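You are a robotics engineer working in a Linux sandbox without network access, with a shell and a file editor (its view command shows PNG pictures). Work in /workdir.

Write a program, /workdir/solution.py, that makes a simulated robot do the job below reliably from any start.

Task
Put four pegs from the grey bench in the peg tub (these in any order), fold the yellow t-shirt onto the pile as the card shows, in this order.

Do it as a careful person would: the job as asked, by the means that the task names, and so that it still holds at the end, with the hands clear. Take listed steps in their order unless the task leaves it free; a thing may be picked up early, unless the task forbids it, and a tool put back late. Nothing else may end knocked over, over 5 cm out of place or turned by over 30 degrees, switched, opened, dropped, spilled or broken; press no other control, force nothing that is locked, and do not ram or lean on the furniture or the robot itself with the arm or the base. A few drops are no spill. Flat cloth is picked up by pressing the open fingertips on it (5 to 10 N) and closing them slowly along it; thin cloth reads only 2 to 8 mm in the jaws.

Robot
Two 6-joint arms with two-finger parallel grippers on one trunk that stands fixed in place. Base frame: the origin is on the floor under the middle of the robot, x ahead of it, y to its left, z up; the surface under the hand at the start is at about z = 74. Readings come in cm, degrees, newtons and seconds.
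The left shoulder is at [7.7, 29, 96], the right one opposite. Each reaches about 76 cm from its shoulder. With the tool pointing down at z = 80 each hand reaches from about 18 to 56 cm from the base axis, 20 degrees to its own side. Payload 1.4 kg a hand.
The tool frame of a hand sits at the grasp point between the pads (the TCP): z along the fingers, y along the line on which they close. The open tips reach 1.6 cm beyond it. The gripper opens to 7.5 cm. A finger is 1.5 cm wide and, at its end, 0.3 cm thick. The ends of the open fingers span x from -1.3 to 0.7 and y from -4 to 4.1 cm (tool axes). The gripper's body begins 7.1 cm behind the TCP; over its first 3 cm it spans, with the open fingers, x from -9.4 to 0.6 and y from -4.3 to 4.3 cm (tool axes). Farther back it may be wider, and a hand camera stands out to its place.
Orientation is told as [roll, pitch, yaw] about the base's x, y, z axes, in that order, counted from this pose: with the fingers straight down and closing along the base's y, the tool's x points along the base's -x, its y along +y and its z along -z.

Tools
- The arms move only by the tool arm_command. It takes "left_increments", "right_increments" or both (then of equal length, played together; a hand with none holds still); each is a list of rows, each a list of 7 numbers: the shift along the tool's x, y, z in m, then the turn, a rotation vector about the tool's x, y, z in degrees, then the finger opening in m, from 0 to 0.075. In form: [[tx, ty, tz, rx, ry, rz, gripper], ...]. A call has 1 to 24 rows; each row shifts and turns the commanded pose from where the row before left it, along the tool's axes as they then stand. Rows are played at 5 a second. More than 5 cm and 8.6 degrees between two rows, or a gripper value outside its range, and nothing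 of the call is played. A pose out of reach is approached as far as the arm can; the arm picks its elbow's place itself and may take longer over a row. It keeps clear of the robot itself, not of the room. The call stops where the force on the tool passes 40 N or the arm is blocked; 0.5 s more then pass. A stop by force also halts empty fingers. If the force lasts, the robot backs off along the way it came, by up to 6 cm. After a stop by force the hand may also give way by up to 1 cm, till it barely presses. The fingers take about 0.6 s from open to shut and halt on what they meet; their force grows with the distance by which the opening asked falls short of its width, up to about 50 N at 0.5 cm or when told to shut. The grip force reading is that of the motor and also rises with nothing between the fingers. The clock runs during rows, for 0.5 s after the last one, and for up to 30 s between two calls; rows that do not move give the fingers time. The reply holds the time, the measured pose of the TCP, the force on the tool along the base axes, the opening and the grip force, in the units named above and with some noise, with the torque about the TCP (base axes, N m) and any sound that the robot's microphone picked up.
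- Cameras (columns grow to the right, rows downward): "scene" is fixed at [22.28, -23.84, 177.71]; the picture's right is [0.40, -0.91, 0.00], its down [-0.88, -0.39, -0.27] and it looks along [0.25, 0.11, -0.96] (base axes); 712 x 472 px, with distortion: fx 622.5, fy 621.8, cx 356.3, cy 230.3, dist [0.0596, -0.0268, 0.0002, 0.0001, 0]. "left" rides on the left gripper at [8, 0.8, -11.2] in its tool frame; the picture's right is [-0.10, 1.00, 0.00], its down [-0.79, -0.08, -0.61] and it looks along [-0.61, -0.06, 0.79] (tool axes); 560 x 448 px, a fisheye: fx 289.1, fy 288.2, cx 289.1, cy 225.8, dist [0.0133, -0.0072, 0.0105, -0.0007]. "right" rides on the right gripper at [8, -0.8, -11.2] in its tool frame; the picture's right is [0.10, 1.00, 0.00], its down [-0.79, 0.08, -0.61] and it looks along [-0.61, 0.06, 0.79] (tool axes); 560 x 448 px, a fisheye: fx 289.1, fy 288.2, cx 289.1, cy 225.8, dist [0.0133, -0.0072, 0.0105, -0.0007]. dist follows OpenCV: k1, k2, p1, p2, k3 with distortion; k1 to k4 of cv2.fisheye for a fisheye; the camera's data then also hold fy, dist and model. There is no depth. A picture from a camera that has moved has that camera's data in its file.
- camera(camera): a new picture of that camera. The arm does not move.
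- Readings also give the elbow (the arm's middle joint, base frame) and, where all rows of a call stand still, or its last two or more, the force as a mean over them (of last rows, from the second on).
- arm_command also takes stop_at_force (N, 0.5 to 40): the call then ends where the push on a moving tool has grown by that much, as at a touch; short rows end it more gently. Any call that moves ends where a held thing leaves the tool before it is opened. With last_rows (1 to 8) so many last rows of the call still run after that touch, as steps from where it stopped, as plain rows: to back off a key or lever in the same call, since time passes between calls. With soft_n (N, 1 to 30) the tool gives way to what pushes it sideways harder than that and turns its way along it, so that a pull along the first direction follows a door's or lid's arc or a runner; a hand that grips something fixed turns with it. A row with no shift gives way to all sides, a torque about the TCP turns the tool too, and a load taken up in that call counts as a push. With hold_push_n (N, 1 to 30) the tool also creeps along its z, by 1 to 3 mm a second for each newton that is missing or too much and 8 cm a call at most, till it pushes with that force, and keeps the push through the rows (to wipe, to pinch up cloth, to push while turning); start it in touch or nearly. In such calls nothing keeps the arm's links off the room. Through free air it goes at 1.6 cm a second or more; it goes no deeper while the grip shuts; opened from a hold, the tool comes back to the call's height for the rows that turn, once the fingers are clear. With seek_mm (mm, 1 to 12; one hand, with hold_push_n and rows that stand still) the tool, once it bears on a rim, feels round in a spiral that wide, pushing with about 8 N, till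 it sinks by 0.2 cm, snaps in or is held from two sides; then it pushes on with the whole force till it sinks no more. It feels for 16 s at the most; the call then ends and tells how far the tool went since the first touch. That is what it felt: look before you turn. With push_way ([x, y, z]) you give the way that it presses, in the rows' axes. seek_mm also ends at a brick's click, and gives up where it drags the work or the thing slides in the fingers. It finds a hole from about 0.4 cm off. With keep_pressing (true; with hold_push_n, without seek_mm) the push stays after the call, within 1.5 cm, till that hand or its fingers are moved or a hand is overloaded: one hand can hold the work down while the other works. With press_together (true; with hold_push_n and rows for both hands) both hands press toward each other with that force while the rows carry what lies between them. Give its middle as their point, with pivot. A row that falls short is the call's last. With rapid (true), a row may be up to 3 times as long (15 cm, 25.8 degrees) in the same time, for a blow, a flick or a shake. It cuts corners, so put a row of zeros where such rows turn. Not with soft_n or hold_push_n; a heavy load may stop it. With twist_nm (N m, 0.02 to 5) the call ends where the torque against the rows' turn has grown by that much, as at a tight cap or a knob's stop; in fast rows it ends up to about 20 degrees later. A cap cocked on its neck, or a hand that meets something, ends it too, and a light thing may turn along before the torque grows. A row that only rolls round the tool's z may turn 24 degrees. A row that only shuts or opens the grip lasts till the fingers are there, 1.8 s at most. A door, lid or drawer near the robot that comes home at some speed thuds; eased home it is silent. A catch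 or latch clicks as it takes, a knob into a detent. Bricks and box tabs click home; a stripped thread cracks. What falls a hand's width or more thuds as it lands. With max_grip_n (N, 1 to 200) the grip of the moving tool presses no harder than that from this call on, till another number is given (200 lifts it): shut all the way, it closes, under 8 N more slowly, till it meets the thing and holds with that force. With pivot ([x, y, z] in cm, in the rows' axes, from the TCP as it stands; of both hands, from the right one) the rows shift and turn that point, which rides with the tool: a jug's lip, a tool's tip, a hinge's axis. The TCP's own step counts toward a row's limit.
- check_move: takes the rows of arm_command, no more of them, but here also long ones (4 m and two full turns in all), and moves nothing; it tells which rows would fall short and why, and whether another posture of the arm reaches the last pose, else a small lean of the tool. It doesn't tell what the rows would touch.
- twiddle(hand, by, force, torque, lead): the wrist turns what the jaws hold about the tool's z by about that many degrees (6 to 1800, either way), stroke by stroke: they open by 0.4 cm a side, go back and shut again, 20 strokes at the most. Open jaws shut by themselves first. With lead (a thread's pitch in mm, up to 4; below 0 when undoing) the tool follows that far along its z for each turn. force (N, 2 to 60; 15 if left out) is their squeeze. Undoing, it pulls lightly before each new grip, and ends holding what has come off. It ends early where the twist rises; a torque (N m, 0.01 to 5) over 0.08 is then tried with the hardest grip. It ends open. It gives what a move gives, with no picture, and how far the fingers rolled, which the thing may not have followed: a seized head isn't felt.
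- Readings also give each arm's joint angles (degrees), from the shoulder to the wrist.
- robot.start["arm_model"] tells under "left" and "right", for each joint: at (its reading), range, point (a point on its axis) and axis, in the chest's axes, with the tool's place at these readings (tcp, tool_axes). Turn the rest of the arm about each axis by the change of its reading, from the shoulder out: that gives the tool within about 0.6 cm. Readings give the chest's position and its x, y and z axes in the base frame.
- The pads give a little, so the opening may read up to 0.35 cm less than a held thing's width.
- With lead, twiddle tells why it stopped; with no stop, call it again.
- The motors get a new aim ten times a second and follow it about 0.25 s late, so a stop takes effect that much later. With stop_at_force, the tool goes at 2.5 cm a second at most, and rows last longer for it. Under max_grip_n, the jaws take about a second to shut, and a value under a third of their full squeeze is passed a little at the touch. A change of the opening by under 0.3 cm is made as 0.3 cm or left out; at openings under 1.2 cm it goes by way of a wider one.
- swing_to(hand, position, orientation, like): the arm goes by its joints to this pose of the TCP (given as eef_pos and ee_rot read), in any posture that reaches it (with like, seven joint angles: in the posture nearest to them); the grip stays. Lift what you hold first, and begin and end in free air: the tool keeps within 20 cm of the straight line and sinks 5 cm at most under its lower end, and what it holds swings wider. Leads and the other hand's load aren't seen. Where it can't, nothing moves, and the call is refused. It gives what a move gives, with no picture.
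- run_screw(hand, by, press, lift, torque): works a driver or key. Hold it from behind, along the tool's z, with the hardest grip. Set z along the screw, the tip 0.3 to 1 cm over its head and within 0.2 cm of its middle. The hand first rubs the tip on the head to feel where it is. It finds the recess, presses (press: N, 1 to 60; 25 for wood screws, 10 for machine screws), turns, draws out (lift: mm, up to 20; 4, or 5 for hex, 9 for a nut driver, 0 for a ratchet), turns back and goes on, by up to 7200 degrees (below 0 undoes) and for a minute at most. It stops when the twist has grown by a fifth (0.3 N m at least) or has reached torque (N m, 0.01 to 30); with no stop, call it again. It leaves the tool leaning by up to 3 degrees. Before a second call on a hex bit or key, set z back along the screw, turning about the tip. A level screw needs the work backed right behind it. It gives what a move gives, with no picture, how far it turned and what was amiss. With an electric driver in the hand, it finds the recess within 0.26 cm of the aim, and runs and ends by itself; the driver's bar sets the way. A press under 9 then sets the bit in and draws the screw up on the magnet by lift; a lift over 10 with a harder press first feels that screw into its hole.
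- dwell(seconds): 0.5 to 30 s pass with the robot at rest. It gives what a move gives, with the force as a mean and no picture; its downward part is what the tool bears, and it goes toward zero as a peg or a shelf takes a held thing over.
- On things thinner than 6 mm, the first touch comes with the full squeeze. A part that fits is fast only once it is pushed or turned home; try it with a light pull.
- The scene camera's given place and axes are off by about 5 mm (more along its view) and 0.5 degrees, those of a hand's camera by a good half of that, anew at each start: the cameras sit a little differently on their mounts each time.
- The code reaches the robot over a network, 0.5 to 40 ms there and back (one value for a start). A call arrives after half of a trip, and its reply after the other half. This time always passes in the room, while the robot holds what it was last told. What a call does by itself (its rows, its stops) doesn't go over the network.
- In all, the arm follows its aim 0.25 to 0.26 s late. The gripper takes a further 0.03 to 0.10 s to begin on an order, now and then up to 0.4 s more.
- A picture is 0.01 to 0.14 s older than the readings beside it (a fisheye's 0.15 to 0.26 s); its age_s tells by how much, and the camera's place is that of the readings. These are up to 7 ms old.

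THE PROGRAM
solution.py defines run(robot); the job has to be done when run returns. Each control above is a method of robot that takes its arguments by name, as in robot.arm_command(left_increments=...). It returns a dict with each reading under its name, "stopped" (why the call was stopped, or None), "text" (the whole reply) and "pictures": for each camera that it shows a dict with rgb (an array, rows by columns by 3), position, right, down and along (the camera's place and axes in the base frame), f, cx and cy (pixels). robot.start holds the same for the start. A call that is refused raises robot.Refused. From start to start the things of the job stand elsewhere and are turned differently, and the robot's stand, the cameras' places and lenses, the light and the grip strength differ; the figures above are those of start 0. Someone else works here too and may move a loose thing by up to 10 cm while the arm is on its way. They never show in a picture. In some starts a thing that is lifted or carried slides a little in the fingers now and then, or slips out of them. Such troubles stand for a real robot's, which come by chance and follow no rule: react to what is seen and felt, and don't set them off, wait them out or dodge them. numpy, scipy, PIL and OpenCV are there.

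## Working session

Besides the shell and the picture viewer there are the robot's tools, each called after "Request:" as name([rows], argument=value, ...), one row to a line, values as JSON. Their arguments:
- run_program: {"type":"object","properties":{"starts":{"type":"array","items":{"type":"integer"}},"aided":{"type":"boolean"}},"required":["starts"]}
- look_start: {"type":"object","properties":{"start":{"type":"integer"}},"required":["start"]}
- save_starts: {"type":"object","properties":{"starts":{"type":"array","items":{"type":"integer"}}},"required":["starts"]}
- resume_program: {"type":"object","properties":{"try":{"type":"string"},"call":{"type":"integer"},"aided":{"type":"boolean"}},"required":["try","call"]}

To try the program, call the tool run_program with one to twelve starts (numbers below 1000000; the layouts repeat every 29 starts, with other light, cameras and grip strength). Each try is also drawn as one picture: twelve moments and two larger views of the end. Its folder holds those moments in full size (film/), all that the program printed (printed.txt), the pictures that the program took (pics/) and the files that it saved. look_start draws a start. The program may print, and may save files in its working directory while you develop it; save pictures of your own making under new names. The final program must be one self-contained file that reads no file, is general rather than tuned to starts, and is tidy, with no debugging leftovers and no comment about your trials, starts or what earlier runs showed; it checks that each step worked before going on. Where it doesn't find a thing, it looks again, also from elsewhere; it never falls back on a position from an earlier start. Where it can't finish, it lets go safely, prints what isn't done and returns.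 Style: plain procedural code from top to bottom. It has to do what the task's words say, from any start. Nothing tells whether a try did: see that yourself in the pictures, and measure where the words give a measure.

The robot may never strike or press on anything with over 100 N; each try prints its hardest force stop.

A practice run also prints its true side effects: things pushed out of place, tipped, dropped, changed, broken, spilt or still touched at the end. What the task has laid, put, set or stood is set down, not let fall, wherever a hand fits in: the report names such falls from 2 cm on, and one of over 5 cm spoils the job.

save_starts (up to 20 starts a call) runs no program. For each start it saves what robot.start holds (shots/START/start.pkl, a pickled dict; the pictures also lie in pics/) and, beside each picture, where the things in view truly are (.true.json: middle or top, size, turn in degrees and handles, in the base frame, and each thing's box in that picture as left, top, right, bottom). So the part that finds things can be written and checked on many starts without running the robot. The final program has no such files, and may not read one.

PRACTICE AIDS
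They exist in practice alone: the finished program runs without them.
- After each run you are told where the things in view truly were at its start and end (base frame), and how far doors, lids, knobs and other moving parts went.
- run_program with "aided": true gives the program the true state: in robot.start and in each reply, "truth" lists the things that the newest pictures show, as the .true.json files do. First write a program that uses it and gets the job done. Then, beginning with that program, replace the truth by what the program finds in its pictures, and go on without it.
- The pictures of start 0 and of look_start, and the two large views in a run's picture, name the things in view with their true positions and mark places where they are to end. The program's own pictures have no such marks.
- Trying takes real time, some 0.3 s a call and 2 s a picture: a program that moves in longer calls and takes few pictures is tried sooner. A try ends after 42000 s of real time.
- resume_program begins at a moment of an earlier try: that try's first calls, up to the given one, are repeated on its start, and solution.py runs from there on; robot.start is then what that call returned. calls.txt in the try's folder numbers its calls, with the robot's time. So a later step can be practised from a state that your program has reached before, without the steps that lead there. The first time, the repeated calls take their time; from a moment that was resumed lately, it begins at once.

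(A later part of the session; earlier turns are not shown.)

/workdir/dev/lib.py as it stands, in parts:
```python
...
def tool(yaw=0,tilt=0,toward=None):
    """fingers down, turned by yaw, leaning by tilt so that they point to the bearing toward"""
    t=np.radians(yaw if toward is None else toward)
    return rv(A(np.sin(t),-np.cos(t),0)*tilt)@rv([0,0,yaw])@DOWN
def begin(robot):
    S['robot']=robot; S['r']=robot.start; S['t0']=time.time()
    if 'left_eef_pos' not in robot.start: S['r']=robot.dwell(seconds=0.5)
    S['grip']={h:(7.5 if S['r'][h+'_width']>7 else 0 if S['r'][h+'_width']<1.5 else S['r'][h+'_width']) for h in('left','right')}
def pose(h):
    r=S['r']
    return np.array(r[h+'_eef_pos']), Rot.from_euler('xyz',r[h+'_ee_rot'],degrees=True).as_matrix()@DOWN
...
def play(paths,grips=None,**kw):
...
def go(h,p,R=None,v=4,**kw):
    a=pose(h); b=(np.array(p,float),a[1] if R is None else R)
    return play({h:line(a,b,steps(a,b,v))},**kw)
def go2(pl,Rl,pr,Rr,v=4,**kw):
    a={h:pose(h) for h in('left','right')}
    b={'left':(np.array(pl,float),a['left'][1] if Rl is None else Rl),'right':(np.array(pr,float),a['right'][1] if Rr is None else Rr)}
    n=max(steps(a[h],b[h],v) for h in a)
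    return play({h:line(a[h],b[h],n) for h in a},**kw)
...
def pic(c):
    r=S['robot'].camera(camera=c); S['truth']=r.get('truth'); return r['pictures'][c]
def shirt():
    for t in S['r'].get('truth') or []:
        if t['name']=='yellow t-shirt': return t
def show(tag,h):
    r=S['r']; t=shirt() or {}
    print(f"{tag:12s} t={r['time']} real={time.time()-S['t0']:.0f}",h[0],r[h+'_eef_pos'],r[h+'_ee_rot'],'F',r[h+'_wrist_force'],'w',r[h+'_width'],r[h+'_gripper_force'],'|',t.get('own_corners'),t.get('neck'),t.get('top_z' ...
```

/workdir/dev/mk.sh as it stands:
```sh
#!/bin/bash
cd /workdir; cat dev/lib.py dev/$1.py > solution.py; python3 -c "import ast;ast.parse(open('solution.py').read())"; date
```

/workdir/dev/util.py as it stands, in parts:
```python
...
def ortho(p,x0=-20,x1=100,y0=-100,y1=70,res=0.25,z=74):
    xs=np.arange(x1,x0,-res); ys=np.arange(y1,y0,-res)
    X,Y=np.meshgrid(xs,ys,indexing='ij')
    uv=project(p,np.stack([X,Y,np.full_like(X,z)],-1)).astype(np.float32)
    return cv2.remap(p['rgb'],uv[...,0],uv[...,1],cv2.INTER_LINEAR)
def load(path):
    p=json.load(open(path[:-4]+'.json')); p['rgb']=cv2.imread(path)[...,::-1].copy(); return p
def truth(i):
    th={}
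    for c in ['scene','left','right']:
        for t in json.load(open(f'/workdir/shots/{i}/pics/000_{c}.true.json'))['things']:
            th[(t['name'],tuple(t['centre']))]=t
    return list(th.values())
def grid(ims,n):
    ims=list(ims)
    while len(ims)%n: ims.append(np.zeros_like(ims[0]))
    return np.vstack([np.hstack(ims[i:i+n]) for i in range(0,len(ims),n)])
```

View /workdir/tmp/s.png

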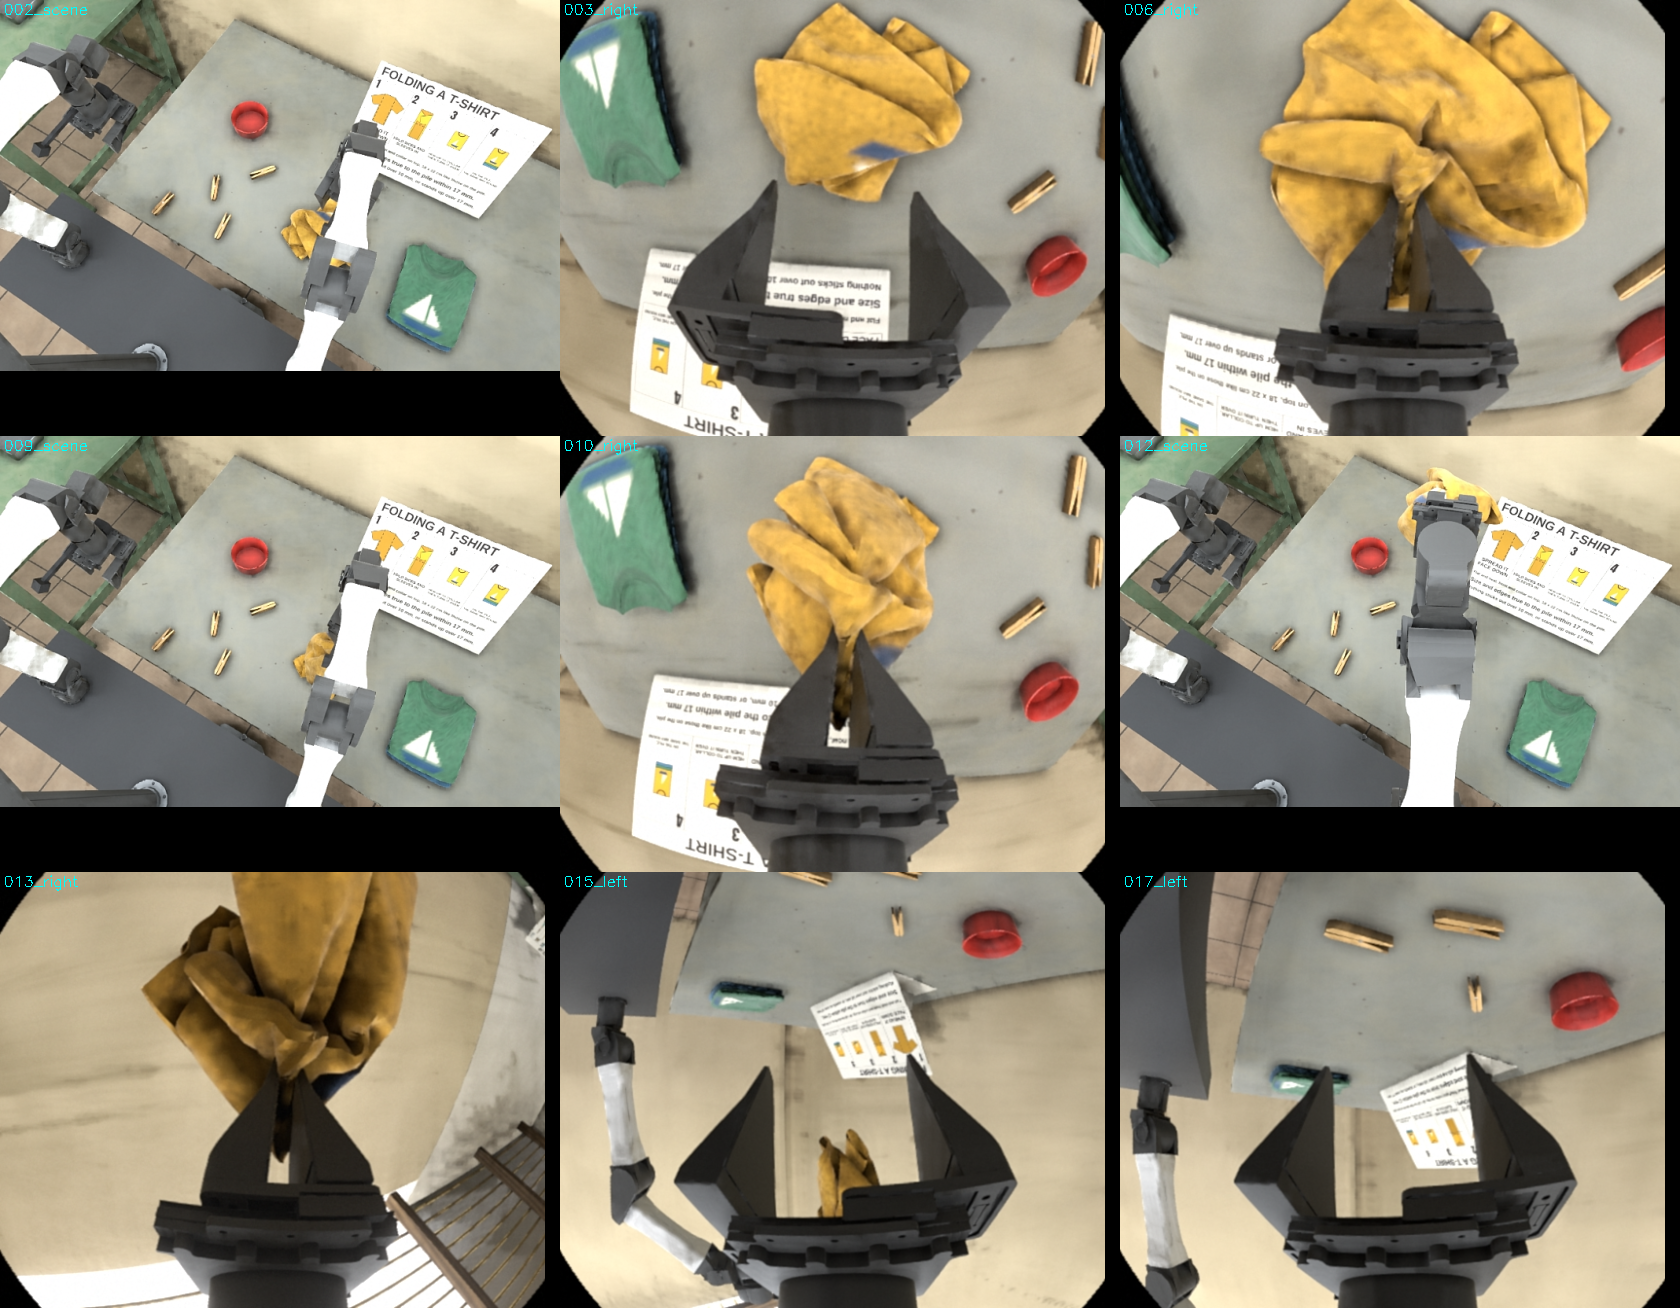

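View /workdir/runs/005_start14/film.png

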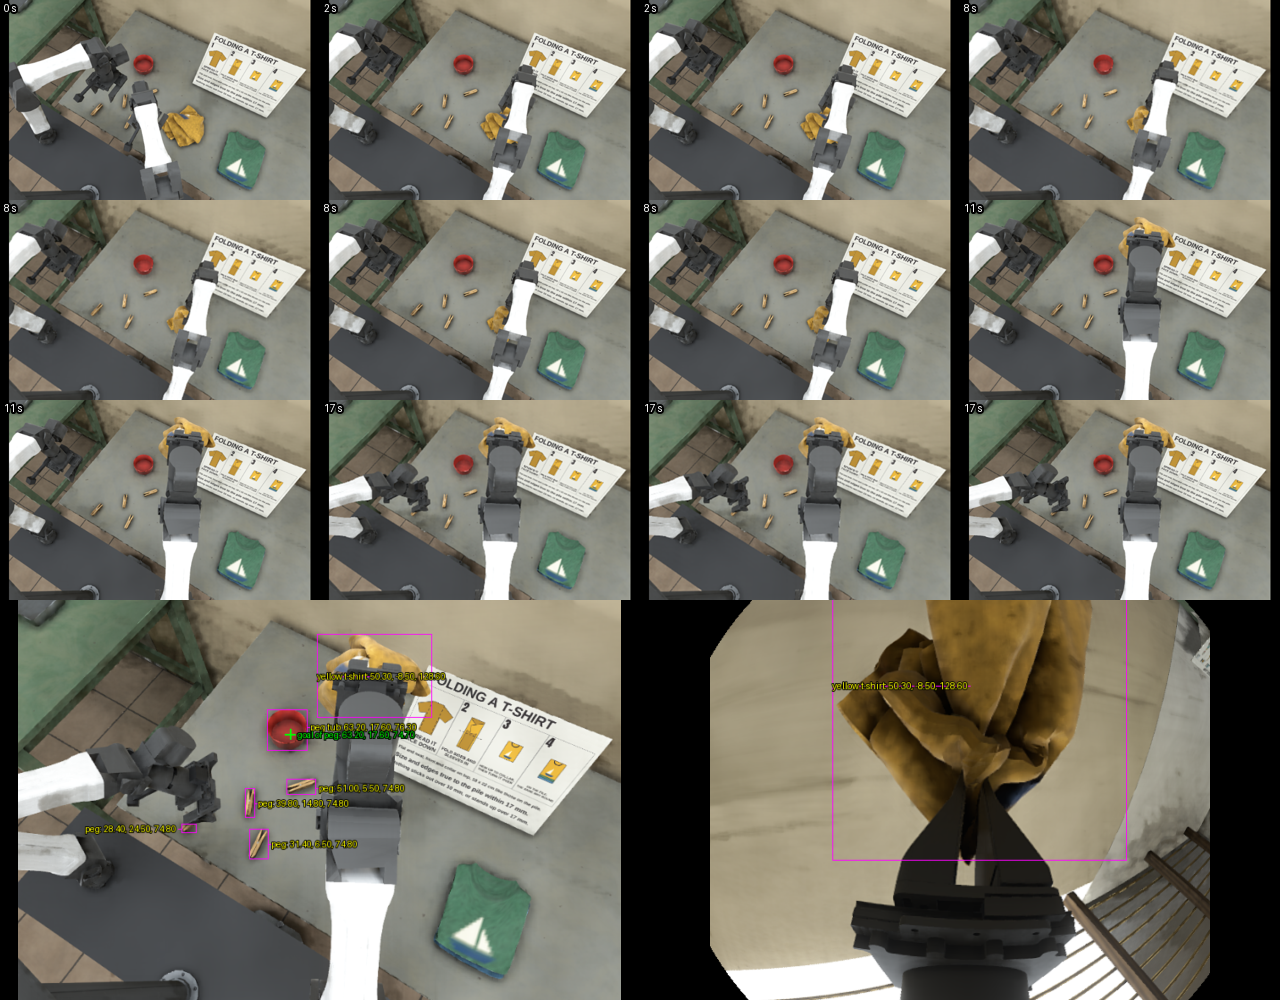

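```bash
cd /workdir; which gcc g++ cc clang tcc rustc go as ld make node; pip list 2>/dev/null; lscpu | head -20
cat > dev/e2.py <<'EOF'
def run(robot):
    begin(robot)
    t=shirt(); c=np.array(t['own_corners'][3]); n=np.array(t['centre'])
    d=(n-c)[:2]; d/=np.linalg.norm(d); yaw=np.degrees(np.arctan2(d[1],d[0]))
    print('yaw',yaw)
    go2([30,38,100],tool(0,10),[c[0],c[1],90],tool(0))
    pic('right')
    g=c[:2]+d*2.5
    go('right',[*g,80],tool(0)); show('above','right'); pic('right')
    go('right',[*g,75.3],tool(0)); show('down','right'); pic('right')
    play({'right':[pose('right')]*5},{'right':[7.5,5.5,3.5,1.5,0]},hold_push_n=6); show('shut','right'); pic('right')
    go('right',[*g,95]); show('up','right'); pic('right')
    go2([22,22,105],tool(-50,75),[46,-10,135],tool(25,85),v=4.8); show('high','right'); pic('scene'); pic('right'); pic('left')
EOF
dev/mk.sh e2
```

```text
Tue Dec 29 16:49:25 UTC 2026which: no gcc in (/usr/local/sbin:/usr/local/bin:/usr/sbin:/usr/bin:/sbin:/bin)
which: no g++ in (/usr/local/sbin:/usr/local/bin:/usr/sbin:/usr/bin:/sbin:/bin)
which: no cc in (/usr/local/sbin:/usr/local/bin:/usr/sbin:/usr/bin:/sbin:/bin)
which: no clang in (/usr/local/sbin:/usr/local/bin:/usr/sbin:/usr/bin:/sbin:/bin)
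which: no tcc in (/usr/local/sbin:/usr/local/bin:/usr/sbin:/usr/bin:/sbin:/bin)
which: no rustc in (/usr/local/sbin:/usr/local/bin:/usr/sbin:/usr/bin:/sbin:/bin)
which: no go in (/usr/local/sbin:/usr/local/bin:/usr/sbin:/usr/bin:/sbin:/bin)
which: no as in (/usr/local/sbin:/usr/local/bin:/usr/sbin:/usr/bin:/sbin:/bin)
which: no ld in (/usr/local/sbin:/usr/local/bin:/usr/sbin:/usr/bin:/sbin:/bin)
which: no make in (/usr/local/sbin:/usr/local/bin:/usr/sbin:/usr/bin:/sbin:/bin)
which: no node in (/usr/local/sbin:/usr/local/bin:/usr/sbin:/usr/bin:/sbin:/bin)
bash: lscpu: command not found
```

Request:
run_program(starts=[14,8,2,13], aided=true)

```text
start 14: the program ran to its end; ended at 16 s after 14 calls; force stops 0; side effects: wash tee is still touched; picture: runs/006_start14/film.png
truly, at the start (base frame, cm): peg middle [31.4, 6.5, 74.8], turned 8.0 degrees; peg tub middle [63.2, 17.6, 76.3], turned 102.0 degrees; peg middle [28.4, 24.5, 74.8], turned -6.0 degrees; peg middle [39.8, 14.8, 74.8], turned 27.0 degrees; peg middle [51.0, 5.5, 74.8], turned 142.0 degrees; yellow t-shirt middle [44.6, -19.5, 76.2], its own corners (two of the hem, then the upper outer ends) [[39.7, -22.2, 74.3], [44.9, -18.9, 74.2], [48.3, -25.4, 74.1], [39.3, -8.4, 74.2]], the middle of its top edge [48.9, -15.7, 74.2], 22% lying open
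truly, at the end (base frame, cm): peg middle [31.4, 6.5, 74.8], turned 8.0 degrees; peg tub middle [63.2, 17.6, 76.3], turned 102.0 degrees; peg middle [28.4, 24.5, 74.8], turned -6.0 degrees; peg middle [39.8, 14.8, 74.8], turned 27.0 degrees; peg middle [51.0, 5.5, 74.8], turned 142.0 degrees; yellow t-shirt middle [51.3, -9.6, 127.3], its own corners (two of the hem, then the upper outer ends) [[48.7, -9.8, 123.8], [54.6, -8.3, 117.5], [55.9, -15.4, 110.8], [47.4, -9.0, 132.6]], the middle of its top edge [56.9, -1.9, 119.8], 13% lying open
yaw -64.47657549893198
above        t=3.1 real=3 r [40.49, -10.51, 80.09] [-0.1, 0.1, -0.2] F [1.0, 1.2, 1.3] w 7.5 0.1 | [[39.7, -22.2, 74.3], [44.9, -18.9, 74.2], [48.3, -25.4, 74.1], [39.3, -8.4, 74.2]] [48.9, -15.7, 74.2] 80.5 0.22
down         t=4.0 real=20 r [40.33, -10.64, 76.13] [-0.2, 0.2, 0.0] F [0.0, 3.4, 19.6] w 7.47 0.0 | [[39.7, -22.2, 74.2], [44.9, -18.9, 74.1], [48.3, -25.4, 74.1], [39.3, -8.4, 74.2]] [48.9, -15.6, 74.2] 80.5 0.22
shut         t=11.5 real=281 r [39.88, -11.63, 76.43] [-2.5, 0.9, 0.8] F [0.1, -3.1, 10.0] w 0.85 24.8 | [[39.6, -22.0, 74.2], [44.9, -18.7, 74.1], [48.2, -25.4, 74.1], [38.9, -12.0, 74.7]] [48.9, -15.5, 74.2] 80.6 0.21
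up           t=13.1 real=298 r [40.68, -10.75, 94.56] [-0.2, -0.1, 0.7] F [-5.5, -3.6, -2.2] w 0.81 22.1 | [[41.5, -12.7, 79.4], [48.0, -11.2, 74.2], [46.1, -22.4, 74.1], [39.7, -10.8, 92.6]] [50.8, -9.4, 74.5] 96.9 0.16
high         t=15.8 real=330 r [46.01, -10.26, 134.49] [7.8, -83.7, 16.2] F [-4.5, -0.9, -6.9] w 0.79 21.6 | [[48.9, -9.8, 123.8], [55.1, -7.9, 117.8], [56.6, -15.0, 111.0], [47.4, -9.0, 132.6]] [57.5, -1.7, 120.2] 139.2 0.13

start 8: the program ran to its end; ended at 11 s after 14 calls; force stops 0; side effects: wash tee is still touched; picture: runs/006_start8/film.png
truly, at the start (base frame, cm): peg middle [33.7, 15.3, 74.8], turned -19.0 degrees; peg tub middle [47.2, 23.9, 76.3], turned -98.0 degrees; peg middle [29.9, 22.8, 74.8], turned 20.0 degrees; peg middle [33.5, 6.6, 74.8], turned -5.0 degrees; peg middle [48.0, 9.2, 74.8], turned 145.0 degrees; yellow t-shirt middle [47.5, -21.9, 76.2], its own corners (two of the hem, then the upper outer ends) [[42.7, -24.7, 74.3], [47.8, -21.3, 74.2], [51.3, -27.7, 74.1], [42.0, -10.9, 74.2]], the middle of its top edge [51.7, -18.0, 74.2], 22% lying open
truly, at the end (base frame, cm): peg middle [33.7, 15.3, 74.8], turned -19.0 degrees; peg tub middle [47.2, 23.9, 76.3], turned -98.0 degrees; peg middle [29.9, 22.8, 74.8], turned 20.0 degrees; peg middle [33.5, 6.6, 74.8], turned -5.0 degrees; peg middle [48.0, 9.2, 74.8], turned 145.0 degrees; yellow t-shirt middle [51.8, -8.9, 127.1], its own corners (two of the hem, then the upper outer ends) [[51.2, -10.7, 123.4], [53.1, -7.2, 117.7], [58.9, -10.7, 111.4], [47.6, -9.6, 132.5]], the middle of its top edge [52.0, -0.9, 117.3], 13% lying open
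yaw -63.43494882292201
above        t=2.7 real=3 r [43.29, -13.04, 80.16] [0.0, -0.1, -0.2] F [-0.2, -0.8, 2.6] w 7.5 0.0 | [[42.7, -24.7, 74.3], [47.8, -21.3, 74.2], [51.3, -27.7, 74.1], [42.0, -10.9, 74.2]] [51.7, -18.0, 74.2] 80.5 0.22
down         t=3.6 real=10 r [43.2, -13.15, 76.18] [-0.4, 0.0, 0.1] F [-1.0, -0.7, 23.3] w 7.48 0.1 | [[42.7, -24.7, 74.2], [47.8, -21.3, 74.1], [51.3, -27.7, 74.1], [42.0, -10.9, 74.2]] [51.7, -17.9, 74.2] 80.5 0.22
shut         t=6.3 real=94 r [42.75, -13.87, 76.47] [-1.9, 0.8, 0.8] F [1.8, -1.5, 9.8] w 0.68 52.3 | [[42.5, -24.4, 74.2], [47.8, -21.0, 74.2], [51.3, -27.7, 74.1], [41.5, -14.2, 75.0]] [51.7, -17.7, 74.2] 80.5 0.21
up           t=7.8 real=165 r [43.23, -13.31, 94.36] [0.0, -0.3, 0.5] F [-10.1, -3.4, -2.8] w 0.66 51.8 | [[44.2, -14.9, 79.0], [49.3, -13.2, 74.2], [49.6, -25.7, 74.1], [42.0, -13.4, 92.7]] [52.7, -12.3, 74.1] 96.2 0.18
high         t=10.5 real=247 r [46.16, -10.27, 134.75] [6.2, -83.3, 17.9] F [-4.3, -1.0, -8.0] w 0.65 52.4 | [[51.4, -10.7, 123.4], [53.3, -7.1, 117.7], [59.0, -10.3, 111.4], [47.6, -9.6, 132.5]] [52.1, -0.7, 117.4] 139.0 0.13

start 2: the program ran to its end; ended at 16 s after 14 calls; force stops 0; side effects: wash tee is still touched; picture: runs/006_start2/film.png
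truly, at the start (base frame, cm): peg middle [31.3, -7.6, 74.8], turned 25.0 degrees; peg tub middle [55.0, 8.1, 76.3], turned -20.0 degrees; peg middle [31.5, 12.8, 74.8], turned 35.0 degrees; peg middle [31.4, 0.2, 74.8], turned 31.0 degrees; peg middle [41.6, 7.3, 74.8], turned -37.0 degrees; yellow t-shirt middle [50.2, -29.7, 76.2], its own corners (two of the hem, then the upper outer ends) [[46.2, -33.6, 74.3], [50.4, -29.0, 74.2], [55.3, -34.5, 74.1], [42.3, -20.3, 74.2]], the middle of its top edge [53.4, -24.9, 74.2], 22% lying open
truly, at the end (base frame, cm): peg middle [31.3, -7.6, 74.8], turned 25.0 degrees; peg tub middle [55.0, 8.1, 76.3], turned -20.0 degrees; peg middle [31.5, 12.8, 74.8], turned 35.0 degrees; peg middle [31.4, 0.2, 74.8], turned 31.0 degrees; peg middle [41.6, 7.3, 74.8], turned -37.0 degrees; yellow t-shirt middle [49.6, -9.7, 130.5], its own corners (two of the hem, then the upper outer ends) [[49.8, -9.6, 126.9], [53.6, -9.9, 121.3], [53.0, -15.3, 115.6], [46.5, -3.6, 123.7]], the middle of its top edge [54.9, -2.2, 123.8], 13% lying open
yaw -49.955448940052214
above        t=2.5 real=2 r [43.85, -22.19, 80.13] [0.0, -0.1, -0.2] F [-2.9, -0.6, 2.6] w 7.5 0.0 | [[46.2, -33.6, 74.3], [50.4, -29.0, 74.2], [55.3, -34.5, 74.1], [42.3, -20.3, 74.2]] [53.4, -24.9, 74.2] 80.5 0.22
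down         t=3.4 real=9 r [43.81, -22.24, 76.14] [-0.2, 0.2, -0.2] F [-3.1, 1.0, 18.5] w 7.47 0.0 | [[46.2, -33.6, 74.2], [50.4, -29.0, 74.2], [55.3, -34.5, 74.1], [42.2, -20.3, 74.2]] [53.4, -24.9, 74.2] 80.5 0.22
shut         t=11.7 real=266 r [43.55, -22.91, 76.3] [-2.0, 0.8, 0.5] F [-1.9, -3.6, 9.6] w 0.81 28.4 | [[45.8, -33.1, 74.2], [50.3, -28.6, 74.2], [55.2, -34.5, 74.1], [42.1, -22.1, 74.8]] [53.5, -24.6, 74.2] 80.5 0.2
up           t=13.2 real=283 r [43.99, -22.49, 94.21] [-0.5, 0.4, 0.1] F [0.9, -0.6, -3.1] w 0.81 27.2 | [[47.1, -23.4, 80.2], [51.3, -23.4, 74.4], [54.2, -34.0, 74.1], [41.8, -19.5, 77.6]] [55.1, -20.3, 74.8] 97.5 0.16
high         t=16.2 real=315 r [45.7, -10.34, 135.24] [11.3, -84.0, 13.5] F [-3.4, -1.9, -7.8] w 0.78 25.1 | [[49.8, -9.4, 126.9], [53.6, -9.5, 121.3], [53.1, -14.8, 115.6], [46.3, -3.4, 123.7]] [55.0, -1.9, 124.0] 141.5 0.13

start 13: the program ran to its end; ended at 16 s after 14 calls; force stops 0; side effects: wash tee is still touched; picture: runs/006_start13/film.png
truly, at the start (base frame, cm): peg middle [46.2, 0.8, 74.8], turned -13.0 degrees; peg tub middle [53.1, 20.1, 76.3], turned 59.0 degrees; peg middle [40.1, 22.5, 74.8], turned -23.0 degrees; peg middle [30.3, 22.8, 74.8], turned 35.0 degrees; peg middle [27.4, 10.7, 74.8], turned 9.0 degrees; yellow t-shirt middle [52.1, -25.2, 76.2], its own corners (two of the hem, then the upper outer ends) [[47.5, -28.4, 74.3], [52.3, -24.5, 74.2], [56.4, -30.7, 74.1], [45.7, -14.7, 74.1]], the middle of its top edge [55.9, -20.9, 74.2], 22% lying open
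truly, at the end (base frame, cm): peg middle [46.2, 0.8, 74.8], turned -13.0 degrees; peg tub middle [53.1, 20.1, 76.3], turned 59.0 degrees; peg middle [40.1, 22.5, 74.8], turned -23.0 degrees; peg middle [30.3, 22.8, 74.8], turned 35.0 degrees; peg middle [27.4, 10.7, 74.8], turned 9.0 degrees; yellow t-shirt middle [50.2, -10.4, 126.6], its own corners (two of the hem, then the upper outer ends) [[49.1, -9.0, 123.5], [50.2, -9.5, 116.9], [52.7, -16.0, 110.0], [47.5, -7.4, 120.6]], the middle of its top edge [56.5, -9.7, 118.8], 12% lying open
yaw -58.63669778604995
above        t=3.4 real=4 r [46.78, -16.73, 79.98] [-0.3, 0.0, 0.0] F [-8.6, -3.3, 0.2] w 7.5 0.0 | [[47.5, -28.4, 74.3], [52.3, -24.5, 74.2], [56.4, -30.7, 74.1], [45.7, -14.7, 74.1]] [55.9, -20.9, 74.2] 80.5 0.22
down         t=4.3 real=11 r [47.03, -16.84, 76.27] [-0.2, 0.3, 0.0] F [3.8, 2.7, 17.3] w 7.48 0.1 | [[47.5, -28.4, 74.2], [52.4, -24.5, 74.2], [56.4, -30.7, 74.1], [45.7, -14.7, 74.2]] [55.9, -20.9, 74.2] 80.5 0.21
shut         t=11.5 real=266 r [46.74, -17.69, 76.38] [-1.8, 1.1, 0.5] F [-3.5, -3.4, 9.3] w 0.71 26.3 | [[47.3, -28.1, 74.2], [52.3, -24.3, 74.2], [56.3, -30.7, 74.1], [46.0, -14.5, 75.3]] [56.0, -20.8, 74.2] 80.6 0.21
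up           t=13.1 real=282 r [47.08, -16.87, 93.58] [-0.4, -0.2, 0.2] F [-1.7, -0.4, -0.3] w 0.69 24.7 | [[49.9, -17.1, 78.5], [53.3, -17.3, 74.2], [55.2, -29.8, 74.1], [42.4, -15.9, 75.9]] [57.7, -18.1, 74.3] 95.7 0.17
high         t=15.8 real=308 r [46.13, -10.47, 134.4] [7.9, -83.6, 16.6] F [-0.1, -0.6, -2.4] w 0.67 23.6 | [[49.4, -8.9, 123.5], [51.0, -9.2, 117.0], [53.8, -16.2, 110.2], [48.4, -6.1, 120.5]] [56.9, -8.8, 118.9] 139.4 0.13
```

View /workdir/tmp/s.png

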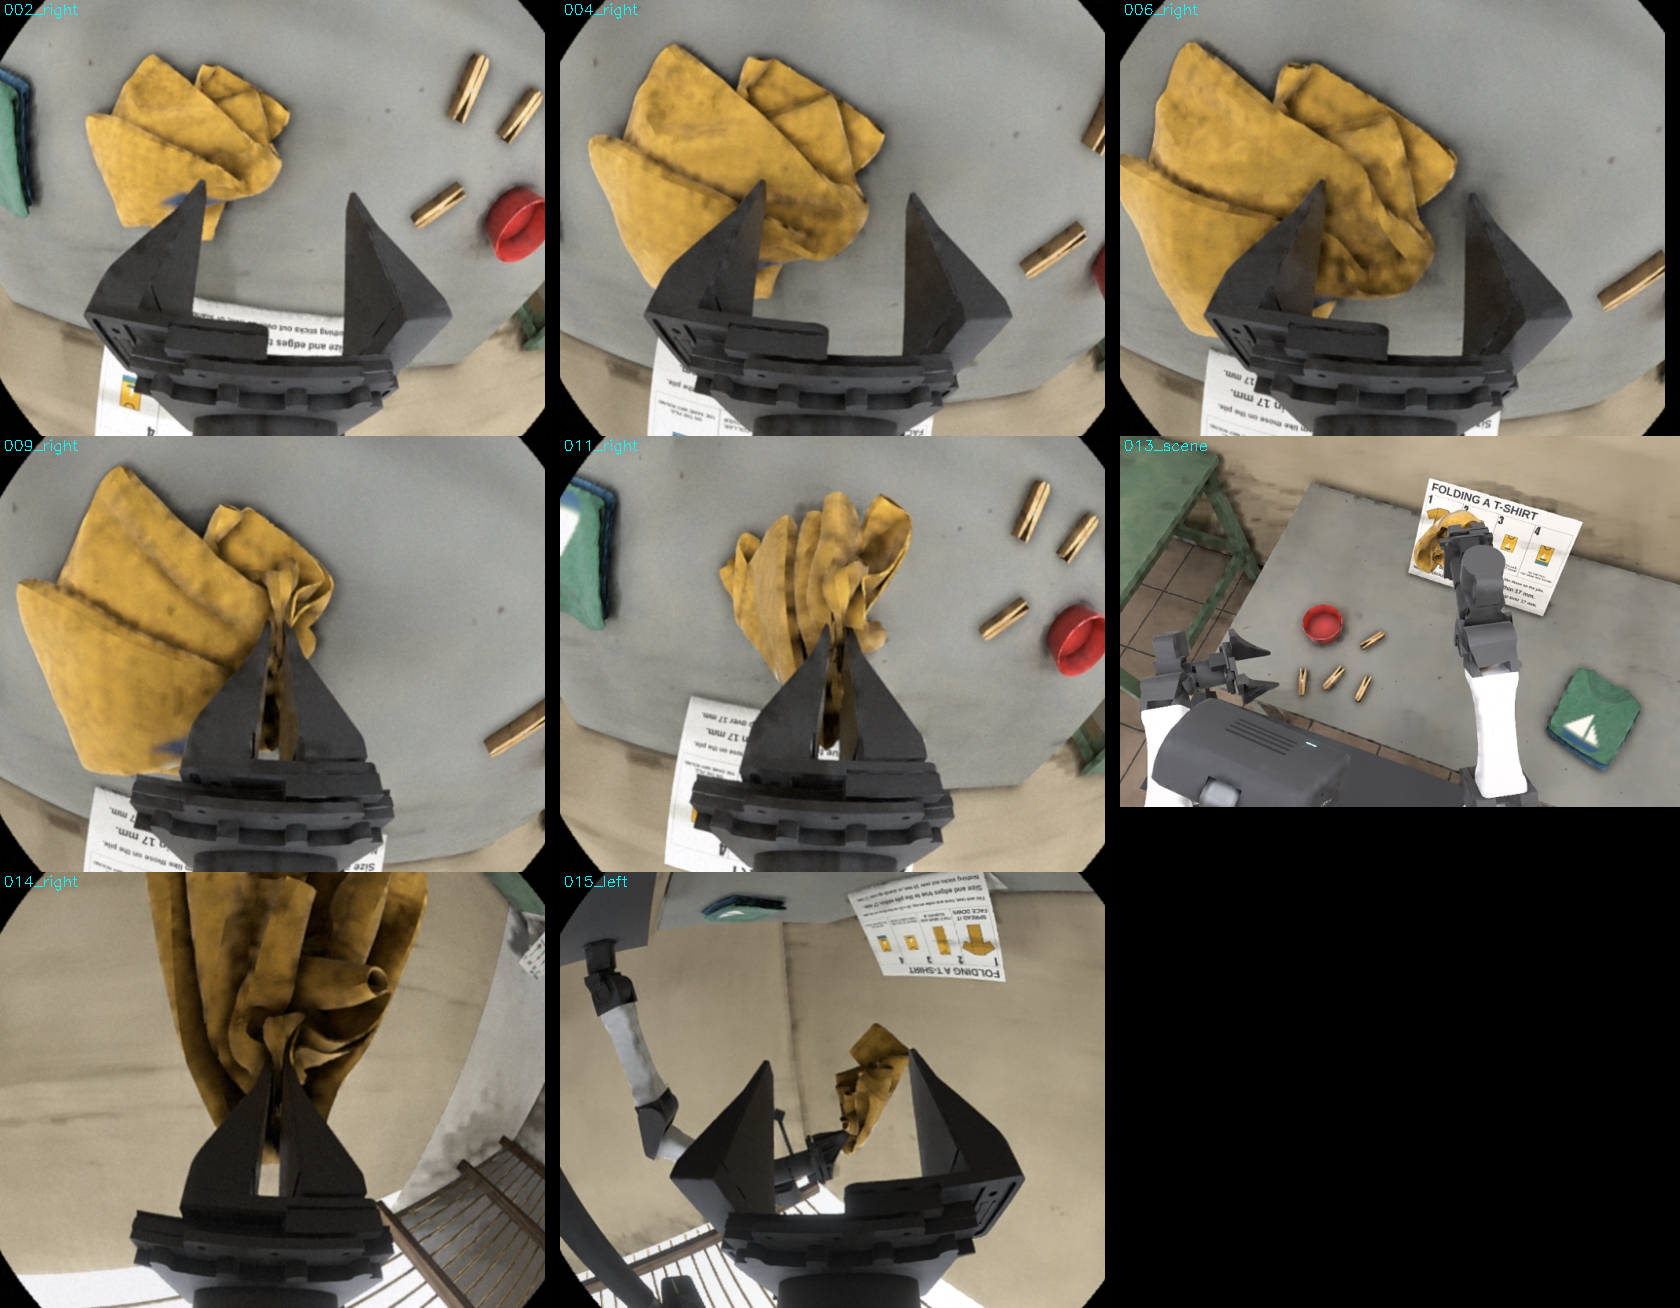

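```bash
cd /workdir; cat > dev/v1.py <<'EOF'
import sys; sys.path.insert(0,'dev')
from util import *
out=[]
for st,f in [(8,'runs/006_start8/pics/002_right.png'),(8,'runs/006_start8/pics/004_right.png'),(14,'runs/005_start14/pics/003_right.png'),(19,'shots/19/pics/000_scene.png'),(9,'shots/9/pics/000_scene.png'),(21,'shots/21/pics/000_scene.png')]:
    p=load(f); t=[t for t in truth(st) if 'yellow' in t['name']][0]; c=t['centre']; res=0.06; W=17
    o=ortho(p,c[0]-W,c[0]+W,c[1]-W,c[1]+W,res,74.5)[...,::-1].copy()
    for k,q in enumerate(t['own_corners']+[t['neck']]):
        u=(int((c[1]+W-q[1])/res),int((c[0]+W-q[0])/res)); cv2.circle(o,u,4,(255,0,255),-1); cv2.putText(o,str(k+1),u,0,0.7,(255,0,0),2)
    out.append(o[:566,:566])
cv2.imwrite('tmp/s.png',grid(out,3))
EOF
python3 dev/v1.py
```

```text
(no output)
```

View /workdir/tmp/s.png

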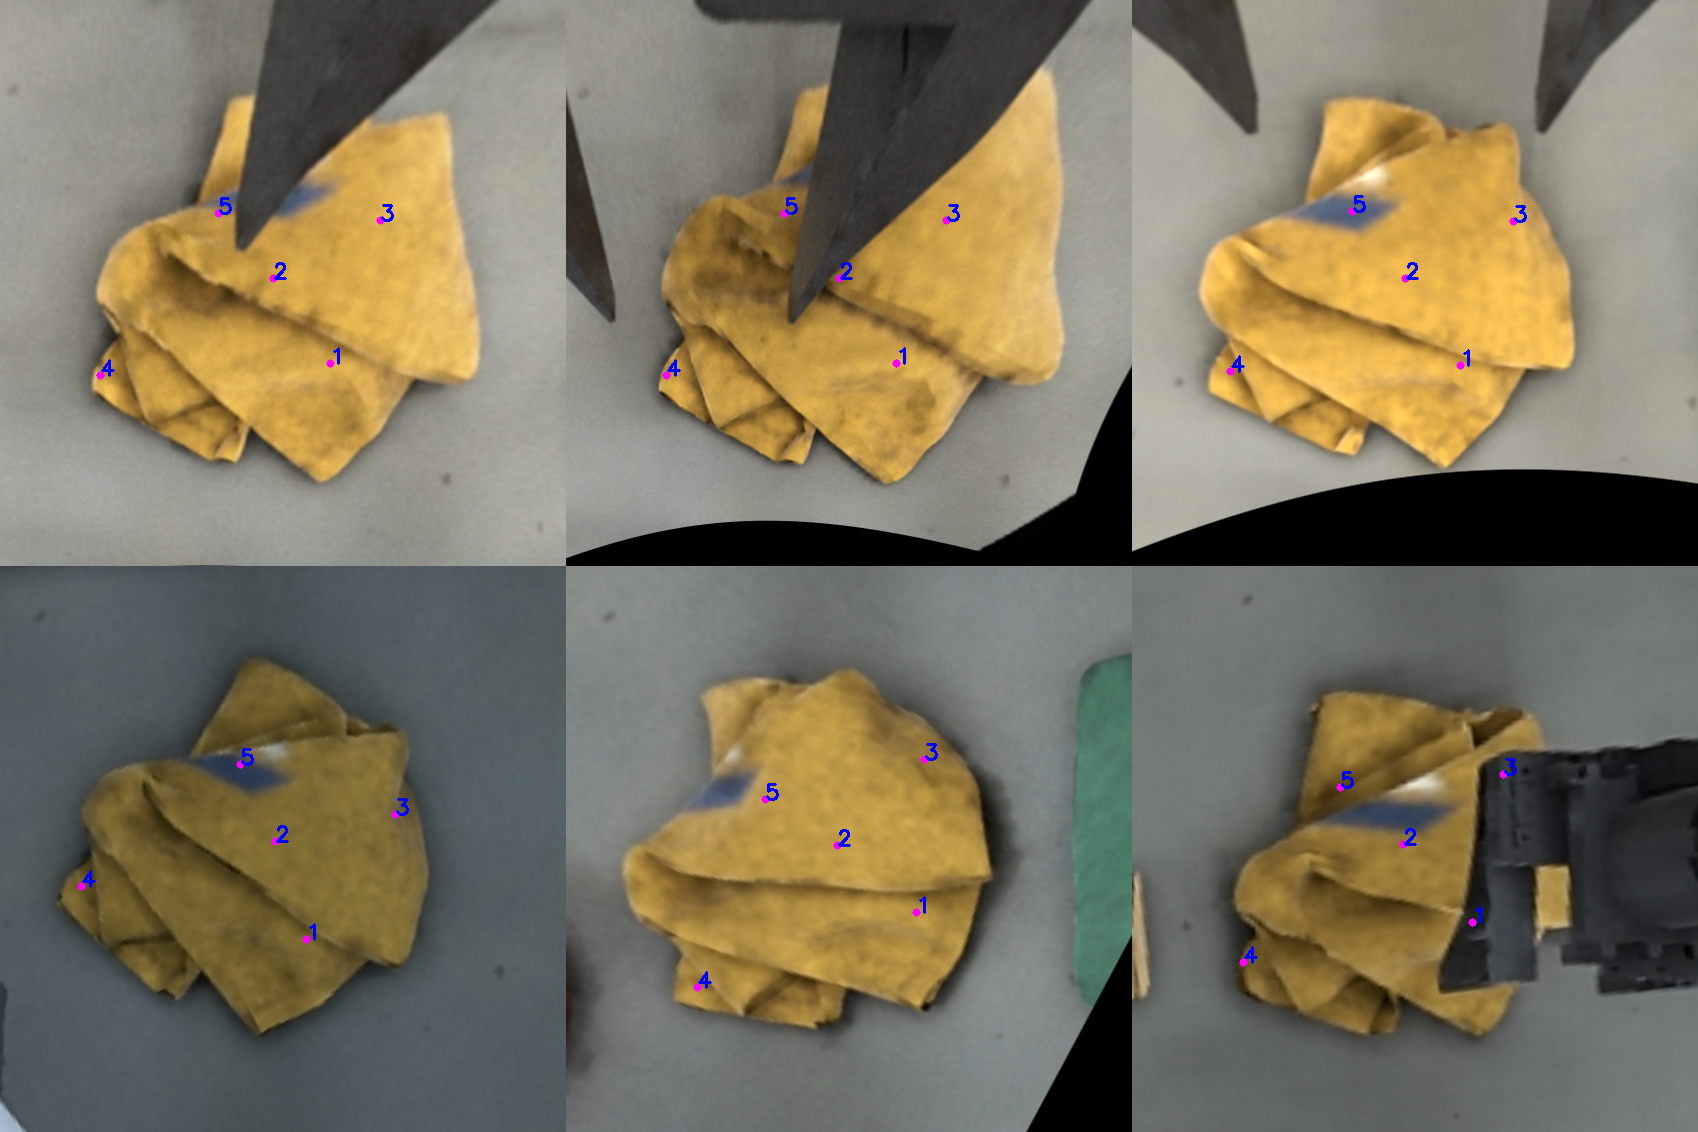

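```bash
cd /workdir; cat > dev/lib.py <<'EOF'
import time, json, numpy as np, cv2
from scipy.spatial.transform import Rotation as Rot
DOWN=np.diag([-1.,1,-1])
HANDS=('left','right')
BASE={'left':np.array([6.,30,96]),'right':np.array([6.,-30,96])}
LO=np.array([-145,-85,16,-86,6,-115.]); HI=np.array([145,115,172,86,174,115.])
UP=np.array([0,0,1.])
S={}
def A(*a): return np.array(a,float)
def rv(v): return Rot.from_rotvec(v,degrees=True).as_matrix()
def wrap(a): return (a+180)%360-180
def unit(a): return A(np.cos(np.radians(a)),np.sin(np.radians(a)))
def ang(v): return np.degrees(np.arctan2(v[1],v[0]))
def tool(yaw=0,tilt=0,toward=None):
    t=np.radians(yaw if toward is None else toward)
    return rv(A(np.sin(t),-np.cos(t),0)*tilt)@rv([0,0,yaw])@DOWN
def fk(h,q):
    a,s,e,w,b,r=np.radians(q); out=A(np.cos(a),np.sin(a),0); side=np.cross(UP,out)
    d=lambda t: out*np.sin(t)+UP*np.cos(t)
    el=BASE[h]+2*out+26.4*d(s); wr=el+25.22*d(s+e-0.2402); link=d(s+e+w); across=np.cross(link,side)
    z=link*np.sin(b)+side*np.cos(b); y0=np.cross(z,-across)
    x=-across*np.cos(r)+y0*np.sin(r)
    return wr+7.41*link+16.6*z, np.stack([x,np.cross(z,x),z],1)
def ik(h,p,R):
    z=R[:,2]; c=p-16.6*z-BASE[h]; a=np.arctan2(c[1],c[0]); out=A(np.cos(a),np.sin(a),0); side=A(-out[1],out[0],0)
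    pitch=np.arctan2(z@out,z[2])%(2*np.pi); b=np.arccos(np.clip(z@side,-1,1))
    u=c@out-2-7.41*np.sin(pitch); v=c[2]-7.41*np.cos(pitch)
    k=(u*u+v*v-26.4**2-25.22**2)/(2*26.4*25.22)
    if abs(k)>1: return None
    e=np.arccos(k); s=np.arctan2(u,v)-np.arctan2(25.22*np.sin(e),26.4+25.22*k); e+=0.2402
    link=out*np.sin(pitch)+UP*np.cos(pitch); x0=-np.cross(link,side)
    r=np.arctan2(R[:,0]@np.cross(z,x0),R[:,0]@x0)
    q=np.degrees([a,s,e,pitch-s-e,b,r])
    return q if (q>=LO).all() and (q<=HI).all() else None
def azim(h,p): return ang(np.asarray(p)[:2]-BASE[h][:2])
def reach(h,p,yaw,flip=True,tmin=0,tmax=90,emin=30):
    """least-leaning tool orientation with this yaw that reaches p"""
    p=np.array(p,float); az=azim(h,p)
    if flip: yaw=az+(yaw-az+90)%180-90
    for t in np.arange(tmin,tmax+1,2.):
        R=tool(yaw,t,az); q=ik(h,p,R)
        if q is not None and q[2]>emin: return R
def begin(robot):
    S['robot']=robot; S['r']=robot.start; S['t0']=time.time()
    if 'left_eef_pos' not in robot.start: S['r']=robot.dwell(seconds=0.5)
    S['grip']={h:(0 if S['r'][h+'_width']<1.5 else min(7.5,S['r'][h+'_width'])) for h in HANDS}
    S['cmd']={h:pose(h) for h in HANDS}
def pose(h):
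    r=S['r']
    return np.array(r[h+'_eef_pos']), Rot.from_euler('xyz',r[h+'_ee_rot'],degrees=True).as_matrix()@DOWN
def turn(Ra,Rb): return Rot.from_matrix(Ra.T@Rb).as_rotvec(degrees=True)
def line(a,b,v=4.8,w=8.3,n=None):
    d=turn(a[1],b[1])
    n=n or int(max(1,np.ceil(np.linalg.norm(b[0]-a[0])/v),np.ceil(np.linalg.norm(d)/w)))
    return [(a[0]+(b[0]-a[0])*k/n, a[1]@rv(d*k/n)) for k in range(1,n+1)]
def through(a,ways,v=4.8,w=8.3):
    out=[]
    for b in ways:
        b=(np.array(b[0],float),a[1] if b[1] is None else b[1]); out+=line(a,b,v,w); a=b
    return out
def joints(h):
    q=S['r'][h+'_joint angles']; s=-1 if h=='left' else 1
    q0=ik(h,*S['cmd'][h])
    return q0
def sweep(h,a,b,v=4.8,w=8.3):
    qa,qb=ik(h,*a),ik(h,*b)
    if qa is None or qb is None:
        print('   no ik',h,a[0],b[0],qa is None,qb is None); return line(a,b,v,w)
    for n in range(1,80):
        P=[a]+[fk(h,qa+(qb-qa)*k/n) for k in range(1,n)]+[b]
        if all(np.linalg.norm(x[0]-y[0])<=v and np.linalg.norm(turn(x[1],y[1]))<=w for x,y in zip(P,P[1:])): return P[1:]
def play(paths,grips=None,**kw):
    rows={}
    n=max(len(p) for p in paths.values())
    for h,path in paths.items():
        p,R=S['cmd'][h]; rows[h]=[]
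        path=path+[path[-1]]*(n-len(path))
        for k,(q,Q) in enumerate(path):
            g=grips[h][min(k,len(grips[h])-1)] if grips and h in grips else S['grip'][h]
            rows[h].append([*map(float,R.T@(q-p)/100),*map(float,turn(R,Q)),float(g)/100])
            p,R=q,Q
        S['grip'][h]=g; S['cmd'][h]=(p,R)
    for i in range(0,n,24):
        S['r']=S['robot'].arm_command(**{h+'_increments':rows[h][i:i+24] for h in rows},**kw)
        if S['r']['stopped']:
            if 'stop_at_force' not in kw: print('   STOP',S['r']['stopped'])
            for h in rows: S['cmd'][h]=pose(h)
            break
    return S['r']
def go(h,p,R=None,v=4.8,g=None,**kw):
    return play({h:through(S['cmd'][h],[(p,R)],v)},None if g is None else {h:[g]},**kw)
def fly(g=None,**to):
    return play({h:sweep(h,S['cmd'][h],(np.array(b[0],float),b[1])) for h,b in to.items()},g and {h:[g[h]] for h in g})
def grip(h,g,n=1,**kw):
    hs=[h] if isinstance(h,str) else h
    return play({h:[S['cmd'][h]]*n for h in hs},{h:list(np.linspace(S['grip'][h],g,n+1)[1:]) for h in hs},**kw)
def pic(c):
    r=S['robot'].camera(camera=c); S['truth']=r.get('truth'); return r['pictures'][c]
def things(name):
    return [t for t in S['r'].get('truth') or [] if t['name']==name]
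def shirt():
    return (things('yellow t-shirt') or [None])[0]
def show(tag,h):
    r=S['r']; t=shirt() or {}
    print(f"{tag:8s} t={r['time']} real={time.time()-S['t0']:.0f}",h[0],r[h+'_eef_pos'],'err',(pose(h)[0]-S['cmd'][h][0]).round(1),turn(S['cmd'][h][1],pose(h)[1]).round(1),'F',r[h+'_wrist_force'],'w',r[h+'_width'],r[h+'_gripper_force'],'|',str([t.get('own_corners'),t.get('neck')]).replace(' ',''),t.get('top_z'),t.get('lies_open'))
PARK={'left':(A(25,48,100),tool(35,10)),'right':(A(25,-48,100),tool(-35,10))}
EOF
cat > dev/tk.py <<'EOF'
import sys; sys.path.insert(0,'dev')
from lib import *
import pickle
for i in (0,4,28,13):
    s=pickle.load(open(f'shots/{i}/start.pkl','rb')); S['r']=s
    for h in HANDS:
        p,R=pose(h); q=ik(h,p,R); P=fk(h,q)
        print(h,q.round(1),s[h+'_joint angles'],(P[0]-p).round(3),turn(R,P[1]).round(2))
for h in HANDS: print(ik(h,*PARK[h]))
R=tool(30,25,80); q=ik('right',A(40,-10,85),R); print(q,fk('right',q)[0],turn(R,fk('right',q)[1]))
for r in range(14,80,4):
    print(r,[ (lambda R: None if R is None else round(float(np.degrees(np.arccos(-R[2,2])))))(reach('right',[6+r,-30,z],0,tmax=130)) for z in (76,85,95,100,105,110,120,130,140)])
EOF
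python3 dev/tk.py
```

```text
left [-34.9   7.   98.8  74.3  90.3 -34.6] [30.7, 15.1, 0.0, 89.1, 75.9, 89.7, 30.4] [-0.  0.  0.] [ 0. -0. -0.]
right [ 19.8   5.8 100.2  74.4  89.7  19.5] [17.3, 15.0, 0.0, 89.2, 76.1, 89.7, 17.0] [0. 0. 0.] [ 0. -0.  0.]
left [ 10.3  -2.5 109.2  73.6  89.7  10. ] [-8.9, 6.9, 0.0, 99.4, 73.9, 90.3, -8.6] [0. 0. 0.] [ 0. -0.  0.]
right [-17.3 -13.8 113.3  80.5  89.7 -17.6] [-14.3, -4.7, 0.0, 105.7, 79.0, 89.7, -14.5] [-0.  0.  0.] [ 0.  0. -0.]
left [ 11.6   4.7 101.5  73.6  89.7  11.9] [-10.1, 14.2, 0.0, 90.3, 75.4, 90.3, -10.4] [0. 0. 0.] [-0. -0. -0.]
right [57.6 27.6 71.8 80.3 90.3 57.3] [52.5, 34.4, 0.0, 61.2, 84.0, 90.2, 52.2] [-0. -0.  0.] [-0.  0.  0.]
left [-16.3   9.1  96.5  74.1  90.3 -16. ] [14.4, 18.6, 0.0, 84.5, 76.7, 89.6, 14.1] [ 0. -0.  0.] [ 0. -0.  0.]
right [48.   7.6 86.8 85.3 89.6 47.8] [42.5, 14.8, 0.0, 78.1, 86.8, 89.6, 42.3] [0. 0. 0.] [ 0. -0.  0.]
[ 44.49261028 -11.147385   110.9393089   70.34229859  91.64106816
   9.35096253]
[-44.49261028 -11.147385   110.9393089   70.34229859  88.35893184
  -9.35096253]
[ 21.76886671  22.32891414 112.93901479  30.93830798  68.94271773
  -5.65545707] [ 40. -10.  85.] [-5.65152209e-15  5.77271029e-16  9.46848192e-16]
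14 [0, 0, 0, 4, 20, 32, 50, 124, 124]
18 [0, 0, 0, 0, 12, 26, 44, 60, 76]
22 [0, 0, 0, 0, 8, 20, 40, 58, 74]
26 [0, 0, 0, 0, 6, 18, 38, 54, 74]
30 [0, 0, 0, 0, 6, 16, 36, 54, 74]
34 [0, 0, 0, 0, 8, 16, 36, 54, 76]
38 [0, 0, 0, 0, 10, 18, 36, 54, 78]
42 [0, 0, 0, 4, 12, 20, 38, 58, 80]
46 [0, 0, 2, 8, 16, 24, 42, 62, 84]
50 [0, 0, 8, 14, 20, 28, 46, 66, 88]
54 [4, 8, 16, 22, 28, 36, 52, 72, 94]
58 [14, 16, 24, 30, 36, 42, 60, 78, 102]
62 [22, 26, 32, 38, 44, 50, 66, 86, 116]
66 [34, 36, 42, 46, 52, 60, 76, 96, None]
70 [46, 46, 52, 58, 62, 70, 86, None, None]
74 [66, 62, 66, 70, 76, 84, None, None, None]
78 [None, None, None, None, None, None, None, None, None]
```

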